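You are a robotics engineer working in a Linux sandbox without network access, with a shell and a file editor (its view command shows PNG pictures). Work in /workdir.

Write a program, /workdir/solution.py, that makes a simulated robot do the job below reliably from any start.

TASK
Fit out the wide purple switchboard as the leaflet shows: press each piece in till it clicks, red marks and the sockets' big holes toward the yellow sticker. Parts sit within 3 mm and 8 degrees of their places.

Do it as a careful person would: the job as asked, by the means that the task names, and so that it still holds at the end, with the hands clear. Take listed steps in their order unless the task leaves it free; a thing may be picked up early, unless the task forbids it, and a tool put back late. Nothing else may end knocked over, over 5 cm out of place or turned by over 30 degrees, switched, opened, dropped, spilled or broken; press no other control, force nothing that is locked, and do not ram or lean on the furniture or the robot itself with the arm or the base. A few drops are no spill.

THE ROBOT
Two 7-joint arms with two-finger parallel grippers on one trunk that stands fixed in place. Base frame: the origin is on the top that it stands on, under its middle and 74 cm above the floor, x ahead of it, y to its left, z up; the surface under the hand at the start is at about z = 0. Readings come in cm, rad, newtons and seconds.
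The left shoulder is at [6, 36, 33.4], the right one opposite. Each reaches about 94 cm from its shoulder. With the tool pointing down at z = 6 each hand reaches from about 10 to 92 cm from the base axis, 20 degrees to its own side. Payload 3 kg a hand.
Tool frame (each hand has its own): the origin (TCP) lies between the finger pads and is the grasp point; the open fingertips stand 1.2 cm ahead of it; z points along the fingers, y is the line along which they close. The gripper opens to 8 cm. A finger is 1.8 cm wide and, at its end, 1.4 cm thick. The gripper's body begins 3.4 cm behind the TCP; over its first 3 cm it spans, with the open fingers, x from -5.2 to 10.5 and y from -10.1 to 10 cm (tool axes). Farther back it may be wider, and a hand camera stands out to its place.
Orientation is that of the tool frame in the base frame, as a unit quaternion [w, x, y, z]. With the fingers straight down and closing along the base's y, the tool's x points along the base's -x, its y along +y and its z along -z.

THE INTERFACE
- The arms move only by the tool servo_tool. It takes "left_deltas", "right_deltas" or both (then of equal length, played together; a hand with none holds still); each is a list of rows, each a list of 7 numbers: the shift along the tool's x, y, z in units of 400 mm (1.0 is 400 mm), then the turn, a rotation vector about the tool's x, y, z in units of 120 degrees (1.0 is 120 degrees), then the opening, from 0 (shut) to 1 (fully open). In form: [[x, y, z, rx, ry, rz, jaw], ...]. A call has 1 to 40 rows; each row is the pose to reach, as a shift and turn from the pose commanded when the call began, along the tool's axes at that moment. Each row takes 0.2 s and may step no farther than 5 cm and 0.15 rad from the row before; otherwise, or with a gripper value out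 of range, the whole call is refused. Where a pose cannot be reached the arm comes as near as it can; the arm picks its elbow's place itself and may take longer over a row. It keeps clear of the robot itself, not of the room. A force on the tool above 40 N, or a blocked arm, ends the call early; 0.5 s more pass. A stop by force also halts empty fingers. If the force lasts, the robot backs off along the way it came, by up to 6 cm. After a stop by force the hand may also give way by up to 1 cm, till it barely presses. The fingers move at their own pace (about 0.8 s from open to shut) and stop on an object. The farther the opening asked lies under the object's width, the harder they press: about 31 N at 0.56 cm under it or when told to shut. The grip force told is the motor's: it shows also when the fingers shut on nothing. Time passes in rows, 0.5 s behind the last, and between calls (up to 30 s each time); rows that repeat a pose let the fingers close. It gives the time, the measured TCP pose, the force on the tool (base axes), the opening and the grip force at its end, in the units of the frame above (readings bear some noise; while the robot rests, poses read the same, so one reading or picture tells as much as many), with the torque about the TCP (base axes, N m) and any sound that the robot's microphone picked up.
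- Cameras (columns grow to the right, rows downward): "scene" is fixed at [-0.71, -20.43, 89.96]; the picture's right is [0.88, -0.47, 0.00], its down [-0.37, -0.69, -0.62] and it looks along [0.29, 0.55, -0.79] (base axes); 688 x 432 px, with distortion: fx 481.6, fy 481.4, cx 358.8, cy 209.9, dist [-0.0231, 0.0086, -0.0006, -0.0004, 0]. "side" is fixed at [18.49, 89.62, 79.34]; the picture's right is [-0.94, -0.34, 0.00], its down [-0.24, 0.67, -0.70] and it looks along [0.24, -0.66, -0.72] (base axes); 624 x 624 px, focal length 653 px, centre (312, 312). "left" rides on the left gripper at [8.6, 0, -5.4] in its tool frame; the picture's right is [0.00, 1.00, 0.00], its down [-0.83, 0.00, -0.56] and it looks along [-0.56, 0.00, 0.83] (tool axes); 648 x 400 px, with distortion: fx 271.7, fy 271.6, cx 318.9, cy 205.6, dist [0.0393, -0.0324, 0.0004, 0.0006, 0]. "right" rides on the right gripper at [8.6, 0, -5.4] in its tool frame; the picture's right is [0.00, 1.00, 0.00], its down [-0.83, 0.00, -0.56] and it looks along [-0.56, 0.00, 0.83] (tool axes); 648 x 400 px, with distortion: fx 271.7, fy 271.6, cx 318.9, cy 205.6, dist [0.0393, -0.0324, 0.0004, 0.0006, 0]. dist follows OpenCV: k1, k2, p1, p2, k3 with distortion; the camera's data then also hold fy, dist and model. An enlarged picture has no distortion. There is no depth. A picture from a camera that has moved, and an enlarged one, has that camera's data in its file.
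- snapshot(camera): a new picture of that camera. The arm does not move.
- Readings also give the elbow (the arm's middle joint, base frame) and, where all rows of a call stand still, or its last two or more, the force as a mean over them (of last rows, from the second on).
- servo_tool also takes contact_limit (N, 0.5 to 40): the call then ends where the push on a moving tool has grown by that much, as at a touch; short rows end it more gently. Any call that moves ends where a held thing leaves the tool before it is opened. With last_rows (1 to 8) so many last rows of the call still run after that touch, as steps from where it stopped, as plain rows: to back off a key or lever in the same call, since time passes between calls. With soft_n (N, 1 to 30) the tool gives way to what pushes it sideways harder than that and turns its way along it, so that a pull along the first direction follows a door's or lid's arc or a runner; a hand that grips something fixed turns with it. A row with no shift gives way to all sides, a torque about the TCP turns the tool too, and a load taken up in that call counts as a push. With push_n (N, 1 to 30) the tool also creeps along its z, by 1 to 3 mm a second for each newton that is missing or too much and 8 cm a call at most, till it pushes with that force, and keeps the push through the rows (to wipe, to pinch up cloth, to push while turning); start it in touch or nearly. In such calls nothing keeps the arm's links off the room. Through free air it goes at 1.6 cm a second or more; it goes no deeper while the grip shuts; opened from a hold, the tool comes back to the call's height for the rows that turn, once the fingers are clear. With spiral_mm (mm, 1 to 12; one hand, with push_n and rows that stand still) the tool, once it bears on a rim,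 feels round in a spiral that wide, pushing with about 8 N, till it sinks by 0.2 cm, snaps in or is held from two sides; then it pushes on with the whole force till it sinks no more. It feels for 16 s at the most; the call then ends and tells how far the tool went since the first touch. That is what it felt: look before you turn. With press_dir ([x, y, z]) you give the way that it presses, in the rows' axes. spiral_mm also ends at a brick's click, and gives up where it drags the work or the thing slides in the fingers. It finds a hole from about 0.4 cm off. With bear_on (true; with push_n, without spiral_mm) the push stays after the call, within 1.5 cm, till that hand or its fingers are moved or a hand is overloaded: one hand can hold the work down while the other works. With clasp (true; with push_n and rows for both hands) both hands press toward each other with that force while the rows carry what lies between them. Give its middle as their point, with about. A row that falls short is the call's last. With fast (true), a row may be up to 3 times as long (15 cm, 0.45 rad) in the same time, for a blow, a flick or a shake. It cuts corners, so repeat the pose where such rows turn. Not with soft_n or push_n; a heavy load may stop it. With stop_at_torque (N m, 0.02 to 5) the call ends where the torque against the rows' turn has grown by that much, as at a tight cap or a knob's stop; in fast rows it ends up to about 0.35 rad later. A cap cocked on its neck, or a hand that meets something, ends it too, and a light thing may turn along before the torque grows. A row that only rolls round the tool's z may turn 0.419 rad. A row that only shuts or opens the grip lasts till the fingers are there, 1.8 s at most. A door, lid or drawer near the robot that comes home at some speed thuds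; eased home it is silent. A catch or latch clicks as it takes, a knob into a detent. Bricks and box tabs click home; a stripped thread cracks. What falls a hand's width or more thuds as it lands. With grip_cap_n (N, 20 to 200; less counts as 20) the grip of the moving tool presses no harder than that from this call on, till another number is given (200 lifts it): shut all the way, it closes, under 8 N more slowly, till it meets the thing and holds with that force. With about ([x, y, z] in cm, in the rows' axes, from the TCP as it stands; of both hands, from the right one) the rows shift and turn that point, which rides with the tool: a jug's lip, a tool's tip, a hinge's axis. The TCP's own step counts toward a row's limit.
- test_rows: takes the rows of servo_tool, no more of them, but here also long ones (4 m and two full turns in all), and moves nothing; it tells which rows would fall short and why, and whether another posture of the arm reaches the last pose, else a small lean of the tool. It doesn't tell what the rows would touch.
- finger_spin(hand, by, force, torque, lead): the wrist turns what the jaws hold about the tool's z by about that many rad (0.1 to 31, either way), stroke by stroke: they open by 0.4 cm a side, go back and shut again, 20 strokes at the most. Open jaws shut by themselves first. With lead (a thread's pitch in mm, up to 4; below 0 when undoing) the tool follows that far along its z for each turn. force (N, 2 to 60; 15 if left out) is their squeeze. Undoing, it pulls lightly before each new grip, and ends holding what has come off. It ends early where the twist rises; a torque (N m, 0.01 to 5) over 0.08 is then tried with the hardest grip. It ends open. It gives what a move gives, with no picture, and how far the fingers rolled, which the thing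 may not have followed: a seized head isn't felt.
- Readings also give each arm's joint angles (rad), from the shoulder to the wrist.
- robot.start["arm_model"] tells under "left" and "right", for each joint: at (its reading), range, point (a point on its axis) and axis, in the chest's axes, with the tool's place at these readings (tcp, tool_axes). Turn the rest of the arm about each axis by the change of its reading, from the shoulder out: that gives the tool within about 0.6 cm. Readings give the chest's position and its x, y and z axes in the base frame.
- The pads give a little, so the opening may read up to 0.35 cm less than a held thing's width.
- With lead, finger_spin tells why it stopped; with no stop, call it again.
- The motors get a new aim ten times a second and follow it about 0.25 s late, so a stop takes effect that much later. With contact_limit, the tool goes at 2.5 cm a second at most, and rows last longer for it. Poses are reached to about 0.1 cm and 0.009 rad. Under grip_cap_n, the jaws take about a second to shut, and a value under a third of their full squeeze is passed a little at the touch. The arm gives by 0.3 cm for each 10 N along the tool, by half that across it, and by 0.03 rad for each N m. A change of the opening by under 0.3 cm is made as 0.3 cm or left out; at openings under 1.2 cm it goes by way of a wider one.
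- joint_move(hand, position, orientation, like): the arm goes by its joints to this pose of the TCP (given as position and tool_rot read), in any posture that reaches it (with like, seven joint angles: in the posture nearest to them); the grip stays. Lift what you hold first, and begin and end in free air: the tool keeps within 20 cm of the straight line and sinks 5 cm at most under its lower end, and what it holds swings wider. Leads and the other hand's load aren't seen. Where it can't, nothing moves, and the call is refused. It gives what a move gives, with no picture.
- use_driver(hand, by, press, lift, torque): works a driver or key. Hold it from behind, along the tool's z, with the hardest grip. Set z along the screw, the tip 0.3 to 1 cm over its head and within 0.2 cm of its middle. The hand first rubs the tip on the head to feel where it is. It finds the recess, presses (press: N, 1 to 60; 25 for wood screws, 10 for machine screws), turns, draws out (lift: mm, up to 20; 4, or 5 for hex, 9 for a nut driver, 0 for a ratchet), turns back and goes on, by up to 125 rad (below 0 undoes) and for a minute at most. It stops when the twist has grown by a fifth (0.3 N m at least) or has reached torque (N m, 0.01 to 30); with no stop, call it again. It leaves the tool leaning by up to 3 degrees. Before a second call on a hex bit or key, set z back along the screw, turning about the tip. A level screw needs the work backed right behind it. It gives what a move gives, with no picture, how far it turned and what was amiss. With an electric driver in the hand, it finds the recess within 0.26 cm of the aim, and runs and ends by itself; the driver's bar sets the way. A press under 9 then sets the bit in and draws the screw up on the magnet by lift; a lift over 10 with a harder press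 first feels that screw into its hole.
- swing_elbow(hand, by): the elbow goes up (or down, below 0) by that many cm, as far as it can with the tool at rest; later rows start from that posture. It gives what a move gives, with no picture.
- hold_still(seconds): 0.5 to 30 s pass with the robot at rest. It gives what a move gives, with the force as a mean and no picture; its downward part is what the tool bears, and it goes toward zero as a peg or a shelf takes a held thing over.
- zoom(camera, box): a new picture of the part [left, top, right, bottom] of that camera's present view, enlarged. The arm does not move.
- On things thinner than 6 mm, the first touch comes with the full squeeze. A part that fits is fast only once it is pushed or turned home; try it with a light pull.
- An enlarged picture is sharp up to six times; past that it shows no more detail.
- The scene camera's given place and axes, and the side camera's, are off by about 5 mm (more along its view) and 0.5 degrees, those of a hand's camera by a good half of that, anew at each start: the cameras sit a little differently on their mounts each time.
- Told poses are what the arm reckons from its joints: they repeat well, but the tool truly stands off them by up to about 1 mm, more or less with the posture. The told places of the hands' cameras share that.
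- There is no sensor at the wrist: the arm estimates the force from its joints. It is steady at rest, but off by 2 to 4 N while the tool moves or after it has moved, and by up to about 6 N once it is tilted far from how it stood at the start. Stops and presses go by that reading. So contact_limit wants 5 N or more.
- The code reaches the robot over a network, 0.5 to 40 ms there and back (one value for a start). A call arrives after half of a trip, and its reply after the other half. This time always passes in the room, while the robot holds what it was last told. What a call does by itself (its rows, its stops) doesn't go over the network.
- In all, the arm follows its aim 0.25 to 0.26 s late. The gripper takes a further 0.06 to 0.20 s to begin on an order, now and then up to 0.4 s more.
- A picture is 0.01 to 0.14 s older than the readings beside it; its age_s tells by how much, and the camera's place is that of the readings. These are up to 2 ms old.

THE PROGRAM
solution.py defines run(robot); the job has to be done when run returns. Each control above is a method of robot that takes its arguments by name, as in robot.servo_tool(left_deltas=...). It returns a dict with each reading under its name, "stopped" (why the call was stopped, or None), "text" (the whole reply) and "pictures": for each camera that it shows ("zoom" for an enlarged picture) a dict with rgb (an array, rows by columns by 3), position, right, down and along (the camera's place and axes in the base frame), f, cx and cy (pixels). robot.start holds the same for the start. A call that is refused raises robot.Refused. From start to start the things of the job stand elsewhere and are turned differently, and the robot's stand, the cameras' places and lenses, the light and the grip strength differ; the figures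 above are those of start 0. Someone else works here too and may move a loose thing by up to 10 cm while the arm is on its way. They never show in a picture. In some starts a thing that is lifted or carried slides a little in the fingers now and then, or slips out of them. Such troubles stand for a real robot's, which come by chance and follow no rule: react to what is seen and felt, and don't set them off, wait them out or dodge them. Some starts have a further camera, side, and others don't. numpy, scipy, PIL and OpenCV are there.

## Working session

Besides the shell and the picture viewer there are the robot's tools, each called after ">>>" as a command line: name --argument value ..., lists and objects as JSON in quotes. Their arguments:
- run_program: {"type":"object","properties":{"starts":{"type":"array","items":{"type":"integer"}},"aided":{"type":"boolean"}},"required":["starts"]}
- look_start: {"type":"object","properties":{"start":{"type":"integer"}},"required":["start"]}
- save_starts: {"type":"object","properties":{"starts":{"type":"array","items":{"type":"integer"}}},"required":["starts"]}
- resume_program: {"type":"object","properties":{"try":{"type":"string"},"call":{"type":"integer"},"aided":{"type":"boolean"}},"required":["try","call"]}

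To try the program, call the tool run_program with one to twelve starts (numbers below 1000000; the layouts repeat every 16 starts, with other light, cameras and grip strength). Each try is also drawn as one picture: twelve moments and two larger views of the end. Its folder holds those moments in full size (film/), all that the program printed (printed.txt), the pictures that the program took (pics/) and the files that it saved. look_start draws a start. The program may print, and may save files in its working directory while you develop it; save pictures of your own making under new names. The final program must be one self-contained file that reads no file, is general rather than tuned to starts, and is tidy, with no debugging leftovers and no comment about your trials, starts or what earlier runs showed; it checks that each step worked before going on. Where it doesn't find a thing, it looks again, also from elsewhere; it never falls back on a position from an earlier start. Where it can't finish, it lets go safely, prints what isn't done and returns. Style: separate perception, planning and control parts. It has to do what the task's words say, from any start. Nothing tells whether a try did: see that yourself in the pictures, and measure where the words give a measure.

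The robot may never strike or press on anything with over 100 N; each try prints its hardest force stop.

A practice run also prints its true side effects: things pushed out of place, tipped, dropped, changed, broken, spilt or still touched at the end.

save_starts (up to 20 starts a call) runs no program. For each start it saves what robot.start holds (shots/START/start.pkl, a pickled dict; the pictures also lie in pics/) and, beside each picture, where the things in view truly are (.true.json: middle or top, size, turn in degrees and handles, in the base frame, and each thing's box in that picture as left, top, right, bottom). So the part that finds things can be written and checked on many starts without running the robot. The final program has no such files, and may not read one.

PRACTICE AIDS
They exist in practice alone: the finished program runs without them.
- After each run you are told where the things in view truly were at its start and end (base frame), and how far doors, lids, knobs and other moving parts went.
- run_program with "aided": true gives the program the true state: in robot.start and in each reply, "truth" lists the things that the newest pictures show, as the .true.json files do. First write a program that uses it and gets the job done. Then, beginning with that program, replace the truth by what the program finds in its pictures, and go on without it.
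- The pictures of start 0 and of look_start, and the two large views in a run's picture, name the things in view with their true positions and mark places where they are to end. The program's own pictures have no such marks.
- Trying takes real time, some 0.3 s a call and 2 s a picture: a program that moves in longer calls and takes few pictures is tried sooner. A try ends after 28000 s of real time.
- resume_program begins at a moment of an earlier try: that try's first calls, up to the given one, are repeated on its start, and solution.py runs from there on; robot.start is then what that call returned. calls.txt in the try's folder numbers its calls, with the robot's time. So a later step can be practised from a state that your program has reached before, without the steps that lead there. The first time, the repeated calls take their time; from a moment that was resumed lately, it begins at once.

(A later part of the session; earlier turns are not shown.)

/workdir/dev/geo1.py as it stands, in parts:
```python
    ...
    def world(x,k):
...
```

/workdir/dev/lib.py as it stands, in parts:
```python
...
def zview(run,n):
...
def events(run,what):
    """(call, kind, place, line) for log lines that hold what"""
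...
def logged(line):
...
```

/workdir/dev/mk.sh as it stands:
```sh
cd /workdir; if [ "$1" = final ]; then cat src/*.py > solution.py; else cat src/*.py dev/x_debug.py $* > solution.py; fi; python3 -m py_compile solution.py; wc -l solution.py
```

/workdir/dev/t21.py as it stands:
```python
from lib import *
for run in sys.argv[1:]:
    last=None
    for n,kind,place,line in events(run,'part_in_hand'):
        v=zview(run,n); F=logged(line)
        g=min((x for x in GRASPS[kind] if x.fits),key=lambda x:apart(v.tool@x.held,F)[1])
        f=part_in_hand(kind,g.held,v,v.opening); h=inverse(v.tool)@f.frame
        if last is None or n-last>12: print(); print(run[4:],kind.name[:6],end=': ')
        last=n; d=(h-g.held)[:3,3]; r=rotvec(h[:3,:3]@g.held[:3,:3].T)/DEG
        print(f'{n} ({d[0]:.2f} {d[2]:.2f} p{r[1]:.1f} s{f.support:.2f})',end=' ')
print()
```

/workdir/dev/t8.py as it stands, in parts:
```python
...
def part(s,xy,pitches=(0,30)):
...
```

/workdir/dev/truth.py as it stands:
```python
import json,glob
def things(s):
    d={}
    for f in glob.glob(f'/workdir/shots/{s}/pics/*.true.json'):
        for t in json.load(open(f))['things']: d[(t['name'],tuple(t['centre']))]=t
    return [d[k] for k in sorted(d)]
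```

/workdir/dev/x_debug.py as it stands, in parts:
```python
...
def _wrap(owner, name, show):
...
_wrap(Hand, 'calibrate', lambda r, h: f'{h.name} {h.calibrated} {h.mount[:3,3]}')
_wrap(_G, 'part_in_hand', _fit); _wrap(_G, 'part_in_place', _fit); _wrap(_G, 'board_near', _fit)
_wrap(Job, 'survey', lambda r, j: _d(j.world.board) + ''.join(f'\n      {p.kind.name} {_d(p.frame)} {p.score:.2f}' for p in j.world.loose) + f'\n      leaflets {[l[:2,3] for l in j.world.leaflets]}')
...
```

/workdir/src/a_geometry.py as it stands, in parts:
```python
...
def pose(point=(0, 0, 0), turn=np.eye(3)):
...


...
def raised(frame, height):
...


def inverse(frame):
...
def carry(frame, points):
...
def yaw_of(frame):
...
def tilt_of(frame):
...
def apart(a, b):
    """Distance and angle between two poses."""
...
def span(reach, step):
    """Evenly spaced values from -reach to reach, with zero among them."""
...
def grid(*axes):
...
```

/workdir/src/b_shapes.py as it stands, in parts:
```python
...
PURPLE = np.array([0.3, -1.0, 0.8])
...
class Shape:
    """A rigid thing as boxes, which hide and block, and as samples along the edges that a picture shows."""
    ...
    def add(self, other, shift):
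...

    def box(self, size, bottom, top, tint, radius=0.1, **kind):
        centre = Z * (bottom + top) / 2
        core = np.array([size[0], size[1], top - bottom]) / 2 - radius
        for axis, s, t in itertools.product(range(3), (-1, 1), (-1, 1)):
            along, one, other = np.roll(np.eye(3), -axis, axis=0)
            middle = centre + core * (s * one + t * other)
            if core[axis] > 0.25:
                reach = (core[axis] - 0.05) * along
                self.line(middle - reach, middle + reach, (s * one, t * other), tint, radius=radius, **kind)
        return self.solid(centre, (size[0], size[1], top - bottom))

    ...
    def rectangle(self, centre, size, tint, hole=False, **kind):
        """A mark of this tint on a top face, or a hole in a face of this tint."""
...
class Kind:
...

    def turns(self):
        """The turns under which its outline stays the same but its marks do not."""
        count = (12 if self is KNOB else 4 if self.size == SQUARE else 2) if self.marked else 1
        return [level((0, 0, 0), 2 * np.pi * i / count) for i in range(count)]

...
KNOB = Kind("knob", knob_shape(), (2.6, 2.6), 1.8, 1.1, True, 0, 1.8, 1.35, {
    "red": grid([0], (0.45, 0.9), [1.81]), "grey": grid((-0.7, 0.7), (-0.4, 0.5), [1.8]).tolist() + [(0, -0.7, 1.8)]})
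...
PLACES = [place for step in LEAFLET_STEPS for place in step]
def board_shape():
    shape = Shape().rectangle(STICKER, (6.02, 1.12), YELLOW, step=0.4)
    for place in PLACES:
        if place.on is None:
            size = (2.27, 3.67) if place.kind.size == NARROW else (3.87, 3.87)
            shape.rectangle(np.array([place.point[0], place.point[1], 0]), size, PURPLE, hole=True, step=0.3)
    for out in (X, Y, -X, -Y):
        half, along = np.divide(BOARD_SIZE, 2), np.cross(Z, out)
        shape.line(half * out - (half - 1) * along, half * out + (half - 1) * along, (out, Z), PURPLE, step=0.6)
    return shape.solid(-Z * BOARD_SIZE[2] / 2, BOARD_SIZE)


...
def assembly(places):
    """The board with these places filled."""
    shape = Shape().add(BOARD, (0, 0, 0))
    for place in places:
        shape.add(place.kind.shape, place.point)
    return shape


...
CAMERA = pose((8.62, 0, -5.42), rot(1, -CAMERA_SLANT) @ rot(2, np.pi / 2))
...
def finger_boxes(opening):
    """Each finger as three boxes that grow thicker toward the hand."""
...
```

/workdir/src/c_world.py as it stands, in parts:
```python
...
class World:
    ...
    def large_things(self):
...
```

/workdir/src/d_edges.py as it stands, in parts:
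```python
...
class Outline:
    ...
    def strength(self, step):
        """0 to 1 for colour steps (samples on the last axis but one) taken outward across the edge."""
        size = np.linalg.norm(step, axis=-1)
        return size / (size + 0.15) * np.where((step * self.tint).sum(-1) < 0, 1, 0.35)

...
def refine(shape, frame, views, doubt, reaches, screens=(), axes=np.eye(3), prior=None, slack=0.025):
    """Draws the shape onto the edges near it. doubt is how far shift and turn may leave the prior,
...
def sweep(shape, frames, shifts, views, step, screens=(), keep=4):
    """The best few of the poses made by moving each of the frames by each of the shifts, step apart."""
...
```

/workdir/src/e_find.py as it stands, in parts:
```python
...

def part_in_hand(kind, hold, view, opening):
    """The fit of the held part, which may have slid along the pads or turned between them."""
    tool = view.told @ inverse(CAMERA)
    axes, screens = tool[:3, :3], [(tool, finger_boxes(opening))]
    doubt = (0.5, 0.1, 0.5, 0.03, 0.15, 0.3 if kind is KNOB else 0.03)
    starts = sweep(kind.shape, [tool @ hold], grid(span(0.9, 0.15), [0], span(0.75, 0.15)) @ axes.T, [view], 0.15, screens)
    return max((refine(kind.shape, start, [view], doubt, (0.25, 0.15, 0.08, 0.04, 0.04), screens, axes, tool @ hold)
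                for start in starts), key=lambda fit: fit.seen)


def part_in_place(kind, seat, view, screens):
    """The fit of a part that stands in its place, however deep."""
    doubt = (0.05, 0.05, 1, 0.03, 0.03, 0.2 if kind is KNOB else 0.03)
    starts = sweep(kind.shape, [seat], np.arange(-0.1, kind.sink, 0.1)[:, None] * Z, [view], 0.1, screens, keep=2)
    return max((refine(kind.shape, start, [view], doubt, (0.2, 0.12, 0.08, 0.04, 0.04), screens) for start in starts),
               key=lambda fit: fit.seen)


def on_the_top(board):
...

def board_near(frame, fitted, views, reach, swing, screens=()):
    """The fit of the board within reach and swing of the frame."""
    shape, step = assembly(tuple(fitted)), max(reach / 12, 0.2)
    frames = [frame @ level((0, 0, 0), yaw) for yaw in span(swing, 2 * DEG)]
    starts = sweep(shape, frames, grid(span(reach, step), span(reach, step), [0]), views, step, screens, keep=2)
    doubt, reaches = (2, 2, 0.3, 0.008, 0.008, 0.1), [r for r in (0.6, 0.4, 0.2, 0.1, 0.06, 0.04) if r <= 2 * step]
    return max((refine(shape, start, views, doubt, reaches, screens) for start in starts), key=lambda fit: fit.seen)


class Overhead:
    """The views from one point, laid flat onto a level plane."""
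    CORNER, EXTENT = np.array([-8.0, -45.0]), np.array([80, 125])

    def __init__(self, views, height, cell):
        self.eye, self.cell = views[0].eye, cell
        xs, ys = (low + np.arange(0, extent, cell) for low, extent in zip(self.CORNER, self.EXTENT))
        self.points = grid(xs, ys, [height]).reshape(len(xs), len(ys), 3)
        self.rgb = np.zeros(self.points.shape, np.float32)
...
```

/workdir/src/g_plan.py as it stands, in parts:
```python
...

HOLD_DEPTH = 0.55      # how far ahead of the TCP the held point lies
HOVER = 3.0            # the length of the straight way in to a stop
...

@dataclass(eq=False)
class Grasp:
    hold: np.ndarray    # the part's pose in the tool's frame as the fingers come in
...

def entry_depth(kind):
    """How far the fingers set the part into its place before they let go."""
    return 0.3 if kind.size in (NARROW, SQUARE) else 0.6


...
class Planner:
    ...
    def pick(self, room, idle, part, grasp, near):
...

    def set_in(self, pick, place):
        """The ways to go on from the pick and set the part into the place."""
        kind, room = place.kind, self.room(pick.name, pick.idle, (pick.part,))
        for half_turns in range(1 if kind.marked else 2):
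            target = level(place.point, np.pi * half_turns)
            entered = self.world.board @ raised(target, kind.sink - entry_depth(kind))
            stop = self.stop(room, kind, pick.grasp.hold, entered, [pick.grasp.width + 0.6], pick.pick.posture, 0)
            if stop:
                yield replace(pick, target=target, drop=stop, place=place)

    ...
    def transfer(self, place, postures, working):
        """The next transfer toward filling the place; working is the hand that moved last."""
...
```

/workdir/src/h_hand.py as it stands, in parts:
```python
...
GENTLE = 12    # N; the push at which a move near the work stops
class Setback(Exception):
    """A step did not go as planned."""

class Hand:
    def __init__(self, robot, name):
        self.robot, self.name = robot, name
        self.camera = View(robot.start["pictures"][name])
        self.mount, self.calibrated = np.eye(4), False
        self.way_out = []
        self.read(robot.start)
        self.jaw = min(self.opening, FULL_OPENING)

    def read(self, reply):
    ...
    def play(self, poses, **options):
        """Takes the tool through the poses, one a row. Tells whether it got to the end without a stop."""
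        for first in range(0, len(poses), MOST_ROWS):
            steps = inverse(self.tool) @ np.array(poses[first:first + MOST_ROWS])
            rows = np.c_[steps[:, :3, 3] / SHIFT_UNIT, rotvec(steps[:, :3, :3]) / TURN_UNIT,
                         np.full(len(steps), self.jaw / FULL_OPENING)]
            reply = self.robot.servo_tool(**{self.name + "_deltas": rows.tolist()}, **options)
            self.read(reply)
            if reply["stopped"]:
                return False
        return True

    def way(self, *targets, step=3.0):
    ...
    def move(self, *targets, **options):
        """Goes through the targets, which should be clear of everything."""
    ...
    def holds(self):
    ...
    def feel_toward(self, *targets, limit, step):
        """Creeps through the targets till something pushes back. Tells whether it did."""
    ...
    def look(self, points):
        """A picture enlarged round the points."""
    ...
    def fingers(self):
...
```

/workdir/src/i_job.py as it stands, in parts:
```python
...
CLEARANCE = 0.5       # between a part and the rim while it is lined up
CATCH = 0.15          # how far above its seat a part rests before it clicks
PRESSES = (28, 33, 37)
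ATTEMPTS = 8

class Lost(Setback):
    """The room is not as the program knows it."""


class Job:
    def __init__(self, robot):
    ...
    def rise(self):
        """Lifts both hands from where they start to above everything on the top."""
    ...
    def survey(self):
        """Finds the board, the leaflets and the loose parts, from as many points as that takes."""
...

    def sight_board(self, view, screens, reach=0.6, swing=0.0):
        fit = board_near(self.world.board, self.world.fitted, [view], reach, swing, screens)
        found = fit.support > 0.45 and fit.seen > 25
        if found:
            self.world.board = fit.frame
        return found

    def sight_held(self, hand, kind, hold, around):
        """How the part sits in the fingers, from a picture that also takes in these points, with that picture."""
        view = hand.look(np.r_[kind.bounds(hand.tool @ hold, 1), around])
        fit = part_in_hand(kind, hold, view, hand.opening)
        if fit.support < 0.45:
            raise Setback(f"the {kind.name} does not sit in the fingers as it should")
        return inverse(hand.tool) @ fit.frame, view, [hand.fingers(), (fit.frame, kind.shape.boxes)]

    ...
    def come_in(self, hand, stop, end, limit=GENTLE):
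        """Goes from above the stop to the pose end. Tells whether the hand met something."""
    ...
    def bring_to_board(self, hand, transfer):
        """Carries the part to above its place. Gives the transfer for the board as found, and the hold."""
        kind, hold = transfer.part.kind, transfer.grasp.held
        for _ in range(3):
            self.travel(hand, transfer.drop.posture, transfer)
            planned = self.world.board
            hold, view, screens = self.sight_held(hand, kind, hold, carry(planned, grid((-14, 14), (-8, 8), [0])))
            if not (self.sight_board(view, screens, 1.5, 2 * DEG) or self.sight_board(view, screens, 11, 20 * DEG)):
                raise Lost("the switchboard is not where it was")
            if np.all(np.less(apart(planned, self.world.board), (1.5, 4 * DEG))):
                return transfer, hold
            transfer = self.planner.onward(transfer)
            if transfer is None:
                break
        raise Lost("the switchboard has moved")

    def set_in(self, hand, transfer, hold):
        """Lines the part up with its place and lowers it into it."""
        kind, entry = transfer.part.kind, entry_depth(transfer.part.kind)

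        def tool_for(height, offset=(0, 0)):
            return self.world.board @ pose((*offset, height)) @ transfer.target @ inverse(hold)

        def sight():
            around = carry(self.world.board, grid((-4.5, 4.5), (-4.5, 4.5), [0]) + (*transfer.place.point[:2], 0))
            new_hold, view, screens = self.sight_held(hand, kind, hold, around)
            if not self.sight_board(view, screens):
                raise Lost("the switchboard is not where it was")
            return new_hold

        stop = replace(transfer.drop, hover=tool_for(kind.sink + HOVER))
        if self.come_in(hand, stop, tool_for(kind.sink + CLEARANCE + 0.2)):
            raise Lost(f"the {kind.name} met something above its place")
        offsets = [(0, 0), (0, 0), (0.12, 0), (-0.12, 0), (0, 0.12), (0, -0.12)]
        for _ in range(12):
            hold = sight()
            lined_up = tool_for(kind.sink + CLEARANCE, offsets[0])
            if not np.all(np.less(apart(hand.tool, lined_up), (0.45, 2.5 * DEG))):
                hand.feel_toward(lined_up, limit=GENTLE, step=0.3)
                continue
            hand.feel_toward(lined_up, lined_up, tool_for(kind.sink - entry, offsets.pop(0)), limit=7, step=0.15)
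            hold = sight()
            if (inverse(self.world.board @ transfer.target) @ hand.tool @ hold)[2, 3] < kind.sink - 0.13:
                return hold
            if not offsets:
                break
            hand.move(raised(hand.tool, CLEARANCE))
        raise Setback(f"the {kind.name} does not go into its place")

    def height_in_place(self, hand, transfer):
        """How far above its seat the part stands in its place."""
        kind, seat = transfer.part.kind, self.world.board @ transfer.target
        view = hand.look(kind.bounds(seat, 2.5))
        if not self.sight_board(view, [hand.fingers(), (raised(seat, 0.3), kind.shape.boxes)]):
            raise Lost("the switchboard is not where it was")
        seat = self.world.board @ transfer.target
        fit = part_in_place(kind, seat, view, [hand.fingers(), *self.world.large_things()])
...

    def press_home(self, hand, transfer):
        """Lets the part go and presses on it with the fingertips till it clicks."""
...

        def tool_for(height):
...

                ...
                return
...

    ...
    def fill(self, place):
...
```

View /tmp/m.png

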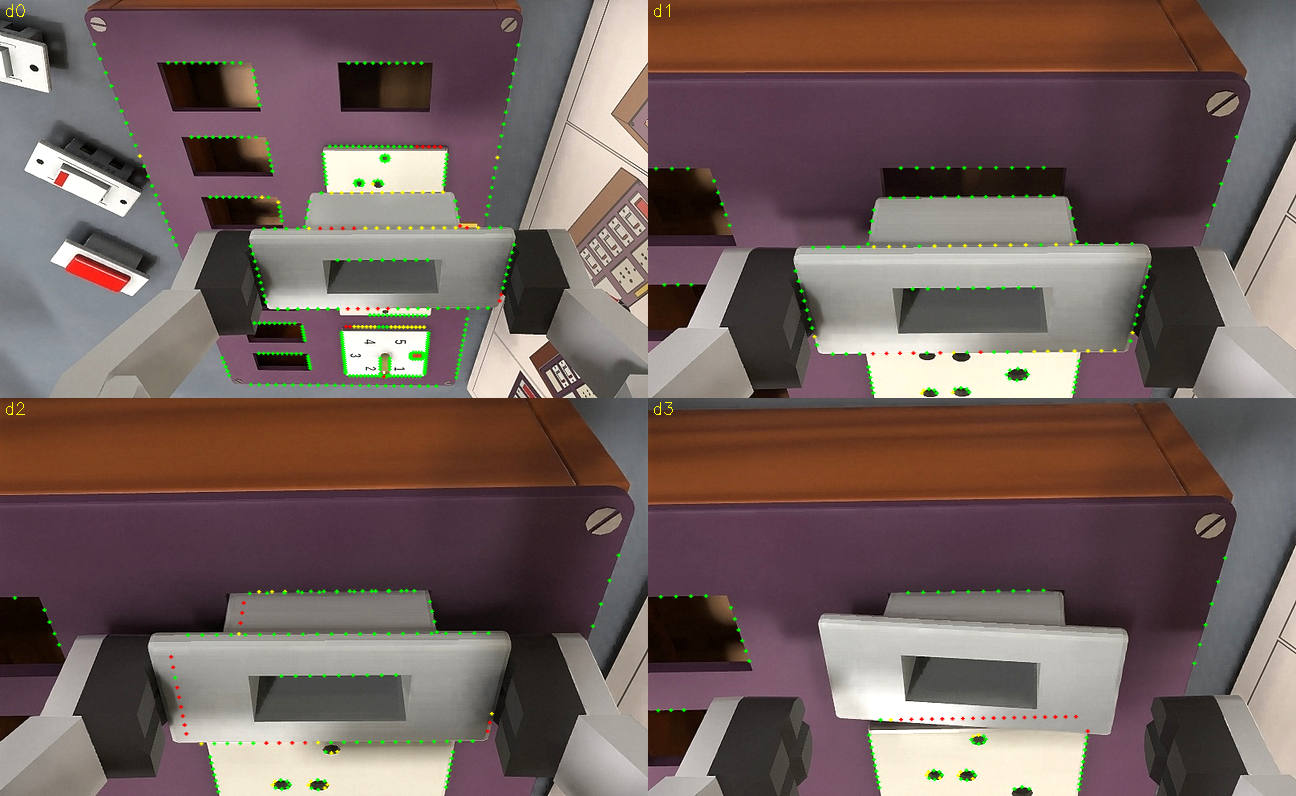

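```bash
cd /workdir; python3 - <<'E'
p='src/b_shapes.py'; s=open(p).read()
s=s.replace('''    def box(self, size, bottom''','''    def only(self, keep):
        """The same thing with some of its edges."""
        shape = Shape()
        shape.boxes, shape.edges = self.boxes, self.edges[keep]
        return shape

    def box(self, size, bottom''')
s=s.replace('''    def turns(self):''','''    @functools.cached_property
    def body(self):
        """Its shape without the marks, for exact fits against any background."""
        shape = self.shape.only((self.shape.edges[:, 16] == 0) | (self is KNOB))
        shape.edges[:, 12:15] *= shape.edges[:, 16:17]
        return shape

    def turns(self):''')
s=s.replace("shape.rectangle(np.array([place.point[0], place.point[1], 0]), size, PURPLE, hole=True, step=0.3)","shape.rectangle(np.array([place.point[0], place.point[1], 0]), size, -PURPLE, step=0.3)")
s=s.replace('''        shape.add(place.kind.shape, place.point)
''','''        part = place.kind.shape
        shape.add(part.only(abs(part.edges[:, 2] - place.kind.top) < 0.11), place.point)
''')
open(p,'w').write(s)
p='src/d_edges.py'; s=open(p).read()
s=s.replace("np.where((step * self.tint).sum(-1) < 0, 1, 0.35)","np.where((step * self.tint).sum(-1) <= 0, 1, 0.35)")
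open(p,'w').write(s)
p='src/e_find.py'; s=open(p).read()
old=s[s.index("def part_in_hand"):s.index("def part_in_place")]
new='''def part_in_hand(kind, hold, view, opening):
    """The fit of the held part, which may have slid along the pads or turned between them."""
    tool = view.told @ inverse(CAMERA)
    axes, screens, expected = tool[:3, :3], [(tool, finger_boxes(opening))], tool @ hold
    doubt = (0.3, 0.015, 0.3, 0.012, 0.05, 0.3 if kind is KNOB else 0.012)
    starts = sweep(kind.body, [expected], grid(span(0.9, 0.1), [0], span(0.7, 0.1)) @ axes.T, [view], 0.1, screens)
    fits = [refine(kind.body, start, [view], doubt, (0.15, 0.1, 0.06, 0.04, 0.04), screens, axes, expected)
            for start in [expected] + starts]
    return max(fits, key=lambda fit: fit.seen * (1 - 0.15 * apart(fit.frame, expected)[0]))


'''
s=s.replace(old,new)
open(p,'w').write(s)
E
cd dev; python3 t21.py 014_start0 014_start1
cat > t22.py <<'E'
from lib import *
for run in sys.argv[1:]:
    B=on_the_top(logged(events(run,' survey ')[0][3])); last=None; hands={e[0]:e for e in events(run,'part_in_hand')}
    for n,kind,place,line in events(run,'board_near'):
        if n not in hands and not any(e[0]==n for e in events(run,'part_in_place')): continue
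        if n>215: break
        v=zview(run,n); sc=[(v.tool,finger_boxes(v.opening))]; fitted=PLACES[:PLACES.index(place)]
        sc.append((logged(hands[n][3]) if n in hands else raised(B@pose(place.point),.3),kind.shape.boxes))
        if v.tool[2,3]>12:
            f=board_near(on_the_top(B),fitted,[v],1.5,2*DEG,sc); print(); print(run[4:],kind.name[:6],end=': ')
        else: f=refine(assembly(tuple(fitted)),B,[v],(0.3,0.3,0.04,0.002,0.002,0.02),(0.3,0.2,0.1,0.06,0.04),sc)
        B=f.frame; p=carry(B,(*place.point[:2],0))
        print(f'({p[0]:.2f} {p[1]:.2f} {p[2]:.2f} y{yaw_of(B)/DEG:.1f} t{tilt_of(B)/DEG:.1f} s{f.support:.2f} n{f.seen:.0f})',end='')
E
python3 t22.py 014_start0 014_start1
```

```text
start0 socket: 25 (0.04 -0.02 p0.4 s0.97) 28 (0.03 -0.02 p0.4 s0.94) 30 (-0.07 -0.00 p1.2 s0.90) 
start0 socket: 58 (-0.06 0.06 p-0.3 s0.94) 61 (-0.06 0.06 p-0.4 s1.00) 63 (-0.07 0.06 p-0.4 s0.89) 
start0 socket: 81 (-0.07 0.08 p0.3 s0.94) 84 (-0.05 0.08 p0.0 s0.81) 86 (-0.20 0.11 p1.1 s0.92) 
start0 regula: 135 (-0.16 0.04 p-0.4 s0.87) 138 (-0.12 0.06 p0.4 s0.77) 140 (-0.12 0.06 p0.6 s0.76) 
start1 socket: 44 (-0.03 0.05 p-0.3 s0.95) 47 (-0.01 0.05 p-0.5 s0.90) 49 (-0.02 0.05 p-0.5 s0.90) 
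start1 socket: 68 (-0.07 0.02 p0.2 s0.98) 71 (-0.06 0.01 p0.1 s0.95) 73 (-0.22 0.02 p0.2 s0.93) 
start1 regula: 91 (-0.10 0.06 p-0.3 s0.98) 94 (-0.07 0.06 p-0.1 s0.98) 96 (-0.20 0.09 p1.2 s0.88) 
start1 fuse h: 114 (-0.01 0.02 p0.3 s0.85) 117 (-0.01 0.02 p0.2 s0.83) 119 (-0.01 0.03 p0.1 s0.76) 
start1 switch: 139 (-0.04 0.06 p0.8 s0.87) 142 (-0.06 0.04 p-0.3 s0.84) 144 (-0.06 0.04 p-0.3 s0.80) 
start1 switch: 165 (0.00 0.12 p0.4 s0.91) 168 (0.02 0.10 p0.6 s0.82) 170 (0.02 0.11 p0.6 s0.84) 172 (0.03 0.10 p0.6 s0.81) 174 (0.02 0.10 p0.5 s0.82) 
start1 switch: 193 (-0.03 0.08 p-0.2 s0.79) 196 (-0.06 0.07 p-0.3 s0.84) 198 (-0.07 0.08 p-0.2 s0.85) 200 (-0.05 0.07 p-0.1 s0.88) 202 (-0.05 0.07 p-0.2 s0.90) 204 (-0.05 0.07 p-0.2 s0.75) 206 (-0.07 0.08 p-0.3 s0.90) 
start1 switch: 269 (0.08 0.17 p0.3 s0.86) 
start1 switch: 336 (-0.04 0.11 p0.1 s0.76) 
start1 switch: 401 (-0.01 0.06 p-0.0 s0.70) 
start1 switch: 468 (-0.08 0.08 p0.4 s0.98) 
start1 switch: 528 (-0.03 -0.00 p0.1 s0.79) 
start1 switch: 593 (-0.01 0.10 p0.2 s0.77) 
start1 switch: 659 (0.05 0.10 p1.0 s0.98) 

start0 socket: (40.94 30.74 4.96 y-92.8 t0.1 s0.96 n277)(40.91 30.71 4.95 y-92.8 t0.1 s0.92 n77)(40.92 30.69 4.97 y-92.7 t0.1 s0.84 n39)
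start0 socket: (40.91 30.69 5.00 y-92.8 t0.0 s1.00 n332)(40.91 30.69 4.98 y-92.8 t0.1 s0.99 n104)(40.89 30.70 4.98 y-92.8 t0.1 s1.00 n57)(40.93 30.70 4.98 y-92.9 t0.1 s1.00 n100)(40.92 30.69 4.97 y-92.9 t0.1 s1.00 n110)
start0 socket: (40.54 23.82 4.99 y-92.9 t0.0 s0.99 n323)(40.55 23.84 4.98 y-92.9 t0.0 s0.97 n87)(40.55 23.83 4.99 y-92.9 t0.0 s0.92 n40)(40.54 23.82 4.98 y-92.9 t0.1 s0.99 n113)(40.53 23.82 4.99 y-92.9 t0.1 s0.99 n112)
start0 regula: (40.17 16.57 5.00 y-92.8 t0.2 s0.97 n463)(40.19 16.55 4.97 y-92.8 t0.2 s0.87 n60)(40.25 16.58 4.96 y-92.6 t0.2 s0.96 n40)(40.18 16.55 4.95 y-92.8 t0.2 s0.84 n82)
start1 socket: (36.01 14.03 4.99 y-85.6 t0.1 s0.94 n262)(35.97 14.03 4.98 y-85.6 t0.1 s0.96 n88)(35.97 14.03 4.97 y-85.6 t0.1 s0.95 n51)(36.01 14.04 4.99 y-85.7 t0.1 s0.97 n101)(35.98 14.05 4.96 y-85.7 t0.1 s0.97 n106)
start1 socket: (36.49 7.15 4.99 y-85.6 t0.1 s0.97 n365)(36.47 7.14 4.98 y-85.7 t0.1 s0.96 n112)(36.49 7.15 4.97 y-85.7 t0.1 s0.97 n75)(36.48 7.14 4.99 y-85.7 t0.1 s0.97 n134)(36.46 7.15 4.98 y-85.7 t0.1 s0.97 n143)
start1 regula: (37.03 -0.15 4.97 y-85.6 t0.1 s0.98 n310)(37.03 -0.15 4.95 y-85.7 t0.1 s0.96 n92)(37.03 -0.14 4.96 y-85.6 t0.1 s0.94 n59)(37.02 -0.13 4.96 y-85.7 t0.1 s0.96 n119)(37.03 -0.13 4.94 y-85.7 t0.1 s0.96 n115)
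start1 fuse h: (35.57 19.72 4.99 y-85.7 t0.1 s0.98 n365)(35.59 19.74 4.97 y-85.7 t0.2 s0.95 n51)(35.58 19.71 4.99 y-85.6 t0.2 s0.88 n44)(35.57 19.73 5.00 y-85.6 t0.2 s0.91 n56)(35.59 19.74 4.97 y-85.7 t0.2 s0.93 n54)
start1 switch: (28.78 15.63 4.94 y-85.7 t0.3 s0.95 n388)(28.86 15.62 4.90 y-85.4 t0.3 s0.60 n42)(28.87 15.64 4.88 y-85.6 t0.3 s0.67 n45)(28.83 15.61 4.90 y-85.4 t0.3 s0.83 n82)(28.85 15.66 4.91 y-85.5 t0.3 s0.81 n83)
start1 switch: (29.07 12.08 4.92 y-85.7 t0.3 s0.94 n384)(29.12 12.05 4.91 y-85.6 t0.2 s0.83 n67)(29.13 12.05 4.92 y-85.6 t0.2 s0.81 n78)(29.12 12.08 4.92 y-85.6 t0.2 s0.86 n73)(29.08 12.07 4.90 y-85.9 t0.2 s0.80 n66)(29.10 12.07 4.92 y-85.8 t0.3 s0.85 n96)(29.08 12.08 4.92 y-85.8 t0.3 s0.92 n105)
start1 switch: (29.33 8.47 4.94 y-85.8 t0.3 s0.88 n375)(29.39 8.45 4.90 y-85.4 t0.3 s0.78 n59)(29.36 8.48 4.92 y-85.5 t0.3 s0.80 n75)(29.38 8.50 4.92 y-85.6 t0.3 s0.78 n52)(29.37 8.50 4.90 y-85.3 t0.3 s0.73 n42)(29.39 8.48 4.92 y-85.4 t0.4 s0.78 n49)(29.37 8.46 4.91 y-85.4 t0.4 s0.73 n44)(29.35 8.46 4.90 y-85.4 t0.4 s0.89 n103)
```

```bash
cd /workdir; python3 - <<'E'
p='src/e_find.py'; s=open(p).read()
s=s.replace("sweep(kind.shape, [seat], np.arange(-0.1, kind.sink, 0.1)","sweep(kind.body, [seat], np.arange(-0.1, kind.sink, 0.1)")
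s=s.replace("return max((refine(kind.shape, start, [view], doubt, (0.2, 0.12, 0.08, 0.04, 0.04), screens) for start in starts),","return max((refine(kind.body, start, [view], doubt, (0.2, 0.12, 0.08, 0.04, 0.04), screens) for start in starts),")
s=s.replace('''class Overhead:''','''def board_tracked(frame, fitted, view, screens):
    """The fit of the board, which may have slid a little since the same camera saw it whole."""
    doubt = (0.3, 0.3, 0.04, 0.002, 0.002, 0.02)
    return refine(assembly(tuple(fitted)), frame, [view], doubt, (0.3, 0.2, 0.1, 0.06, 0.04), screens)


class Overhead:''')
open(p,'w').write(s)

p='src/g_plan.py'; s=open(p).read()
s=s.replace("HOLD_DEPTH = 0.55 ","HOLD_DEPTH = 0.7  ")
old=s[s.index("def entry_depth"):s.index("@dataclass\nclass Stop")]
s=s.replace(old,'''def entry_depth(kind, hold):
    """How far the fingers can set the part into its place before they let go."""
    return min(kind.sink, carry(inverse(hold), TIP * Z)[2]) - 0.3


''')
s=s.replace("kind.sink - entry_depth(kind))","kind.sink - entry_depth(kind, pick.grasp.hold) + 0.1)")
open(p,'w').write(s)

p='src/h_hand.py'; s=open(p).read()
s=s.replace('''class Hand:''','''class Lost(Setback):
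    """The room is not as the program knows it."""


class Hand:''')
s=s.replace('''            self.read(reply)
            if reply["stopped"]:
                return False
        return True
''','''            if self.stopped(reply):
                return False
        return True

    def stopped(self, reply):
        """Takes in the reply to a move and tells whether the move was cut short."""
        self.read(reply)
        if "left the tool" in (reply["stopped"] or ""):
            self.read(self.robot.hold_still(seconds=2))
            raise Lost(f"a part slipped out of the {self.name} hand")
        return bool(reply["stopped"])
''')
s=s.replace('''        self.read(reply)
        if reply["stopped"]:
            raise Setback(f"the {self.name} arm was stopped: {reply['stopped']}")''','''        if self.stopped(reply):
            raise Setback(f"the {self.name} arm was stopped: {reply['stopped']}")''')
open(p,'w').write(s)

p='src/i_job.py'; s=open(p).read()
s=s.replace('''class Lost(Setback):
    """The room is not as the program knows it."""


''','')
old=s[s.index("    def sight_board"):s.index("    def sight_held")]
s=s.replace(old,'''    def sight_board(self, view, screens):
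        """Finds the board in a view of most of it."""
        for reach, swing in ((1.5, 2 * DEG), (11, 20 * DEG)):
            fit = board_near(on_the_top(self.world.board), self.world.fitted, [view], reach, swing, screens)
            if fit.support > 0.65 and fit.seen > 60:
                self.world.board = fit.frame
                return
        raise Lost("the switchboard is not where it was")

    def track_board(self, view, screens):
        fit = board_tracked(self.world.board, self.world.fitted, view, screens)
        if fit.support < 0.5 or fit.seen < 20:
            raise Lost("the switchboard is not where it was")
        self.world.board = fit.frame

''')
s=s.replace('''            if not (self.sight_board(view, screens, 1.5, 2 * DEG) or self.sight_board(view, screens, 11, 20 * DEG)):
                raise Lost("the switchboard is not where it was")
''','''            self.sight_board(view, screens)
''')
old=s[s.index("    def set_in("):s.index("    def press_home")]
s=s.replace(old,'''    def set_in(self, hand, transfer, hold):
        """Lines the part up with its place and lowers it into it."""
        kind = transfer.part.kind

        def tool_for(height, offset=(0, 0)):
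            tool = self.world.board @ raised(transfer.target, height) @ inverse(hold)
            return tool @ pose((*offset, 0))

        stop = replace(transfer.drop, hover=tool_for(kind.sink + HOVER))
        if self.come_in(hand, stop, tool_for(kind.sink + CLEARANCE + 0.2)):
            raise Lost(f"the {kind.name} met something above its place")
        offsets = list(PROBES)
        for _ in range(2 * len(PROBES)):
            hold, view, screens = self.sight_held(hand, kind, hold, self.round_about(transfer.place))
            self.track_board(view, screens)
            lined_up = tool_for(kind.sink + CLEARANCE, offsets[0])
            if not np.all(np.less(apart(hand.tool, lined_up), (0.45, 2.5 * DEG))):
                hand.feel_toward(lined_up, limit=GENTLE, step=0.3)
                continue
            entry = entry_depth(kind, hold)
            met = hand.feel_toward(lined_up, lined_up, tool_for(kind.sink - entry, offsets.pop(0)), limit=7, step=0.12)
            if tool_for(kind.sink)[2, 3] - hand.tool[2, 3] > (0.3 if met else min(0.3, entry - 0.1)):
                return
            if not offsets:
                break
            hand.move(raised(hand.tool, CLEARANCE + 0.1))
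        raise Setback(f"the {kind.name} does not go into its place")

    def round_about(self, place):
        return carry(self.world.board, grid((-6, 6), (-6, 6), [0]) + (*place.point[:2], 0))

    def height_in_place(self, hand, transfer):
        """How far above its seat the part stands in its place."""
        kind, seat = transfer.part.kind, self.world.board @ transfer.target
        view = hand.look(self.round_about(transfer.place))
        self.track_board(view, [hand.fingers(), (raised(seat, 0.3), kind.shape.boxes)])
        seat = self.world.board @ transfer.target
        fit = part_in_place(kind, seat, view, [hand.fingers(), *self.world.large_things()])
        error = inverse(seat) @ fit.frame
        if fit.support < 0.45 or np.linalg.norm(error[:2, 3]) > 0.3 or abs(yaw_of(error)) > 7 * DEG:
            raise Lost(f"the {kind.name} does not stand in its place")
        return error[2, 3]

''')
s=s.replace("CATCH = 0.15          # how far above its seat a part rests before it clicks\n","PROBES = ((0, 0), (0, 0), (0.13, 0), (-0.13, 0), (0, 0.13), (0, -0.13), (0.26, 0), (-0.26, 0))\n")
open(p,'w').write(s)

p='dev/x_debug.py'; s=open(p).read()
s=s.replace("_wrap(_G, 'board_near', _fit)","_wrap(_G, 'board_near', _fit); _wrap(_G, 'board_tracked', _fit)")
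s+='''
ATTEMPTS = 3
def _do(self):
    self.rise(); self.survey()
    for place in PLACES:
        try: self.fill(place)
        except Setback:
            if any(h.holds() for h in self.hands.values()): raise
Job.do = _do
VIEWPOINTS = VIEWPOINTS[:4]
'''
open(p,'w').write(s)
E
bash dev/mk.sh
```

```text
1852 solution.py
```

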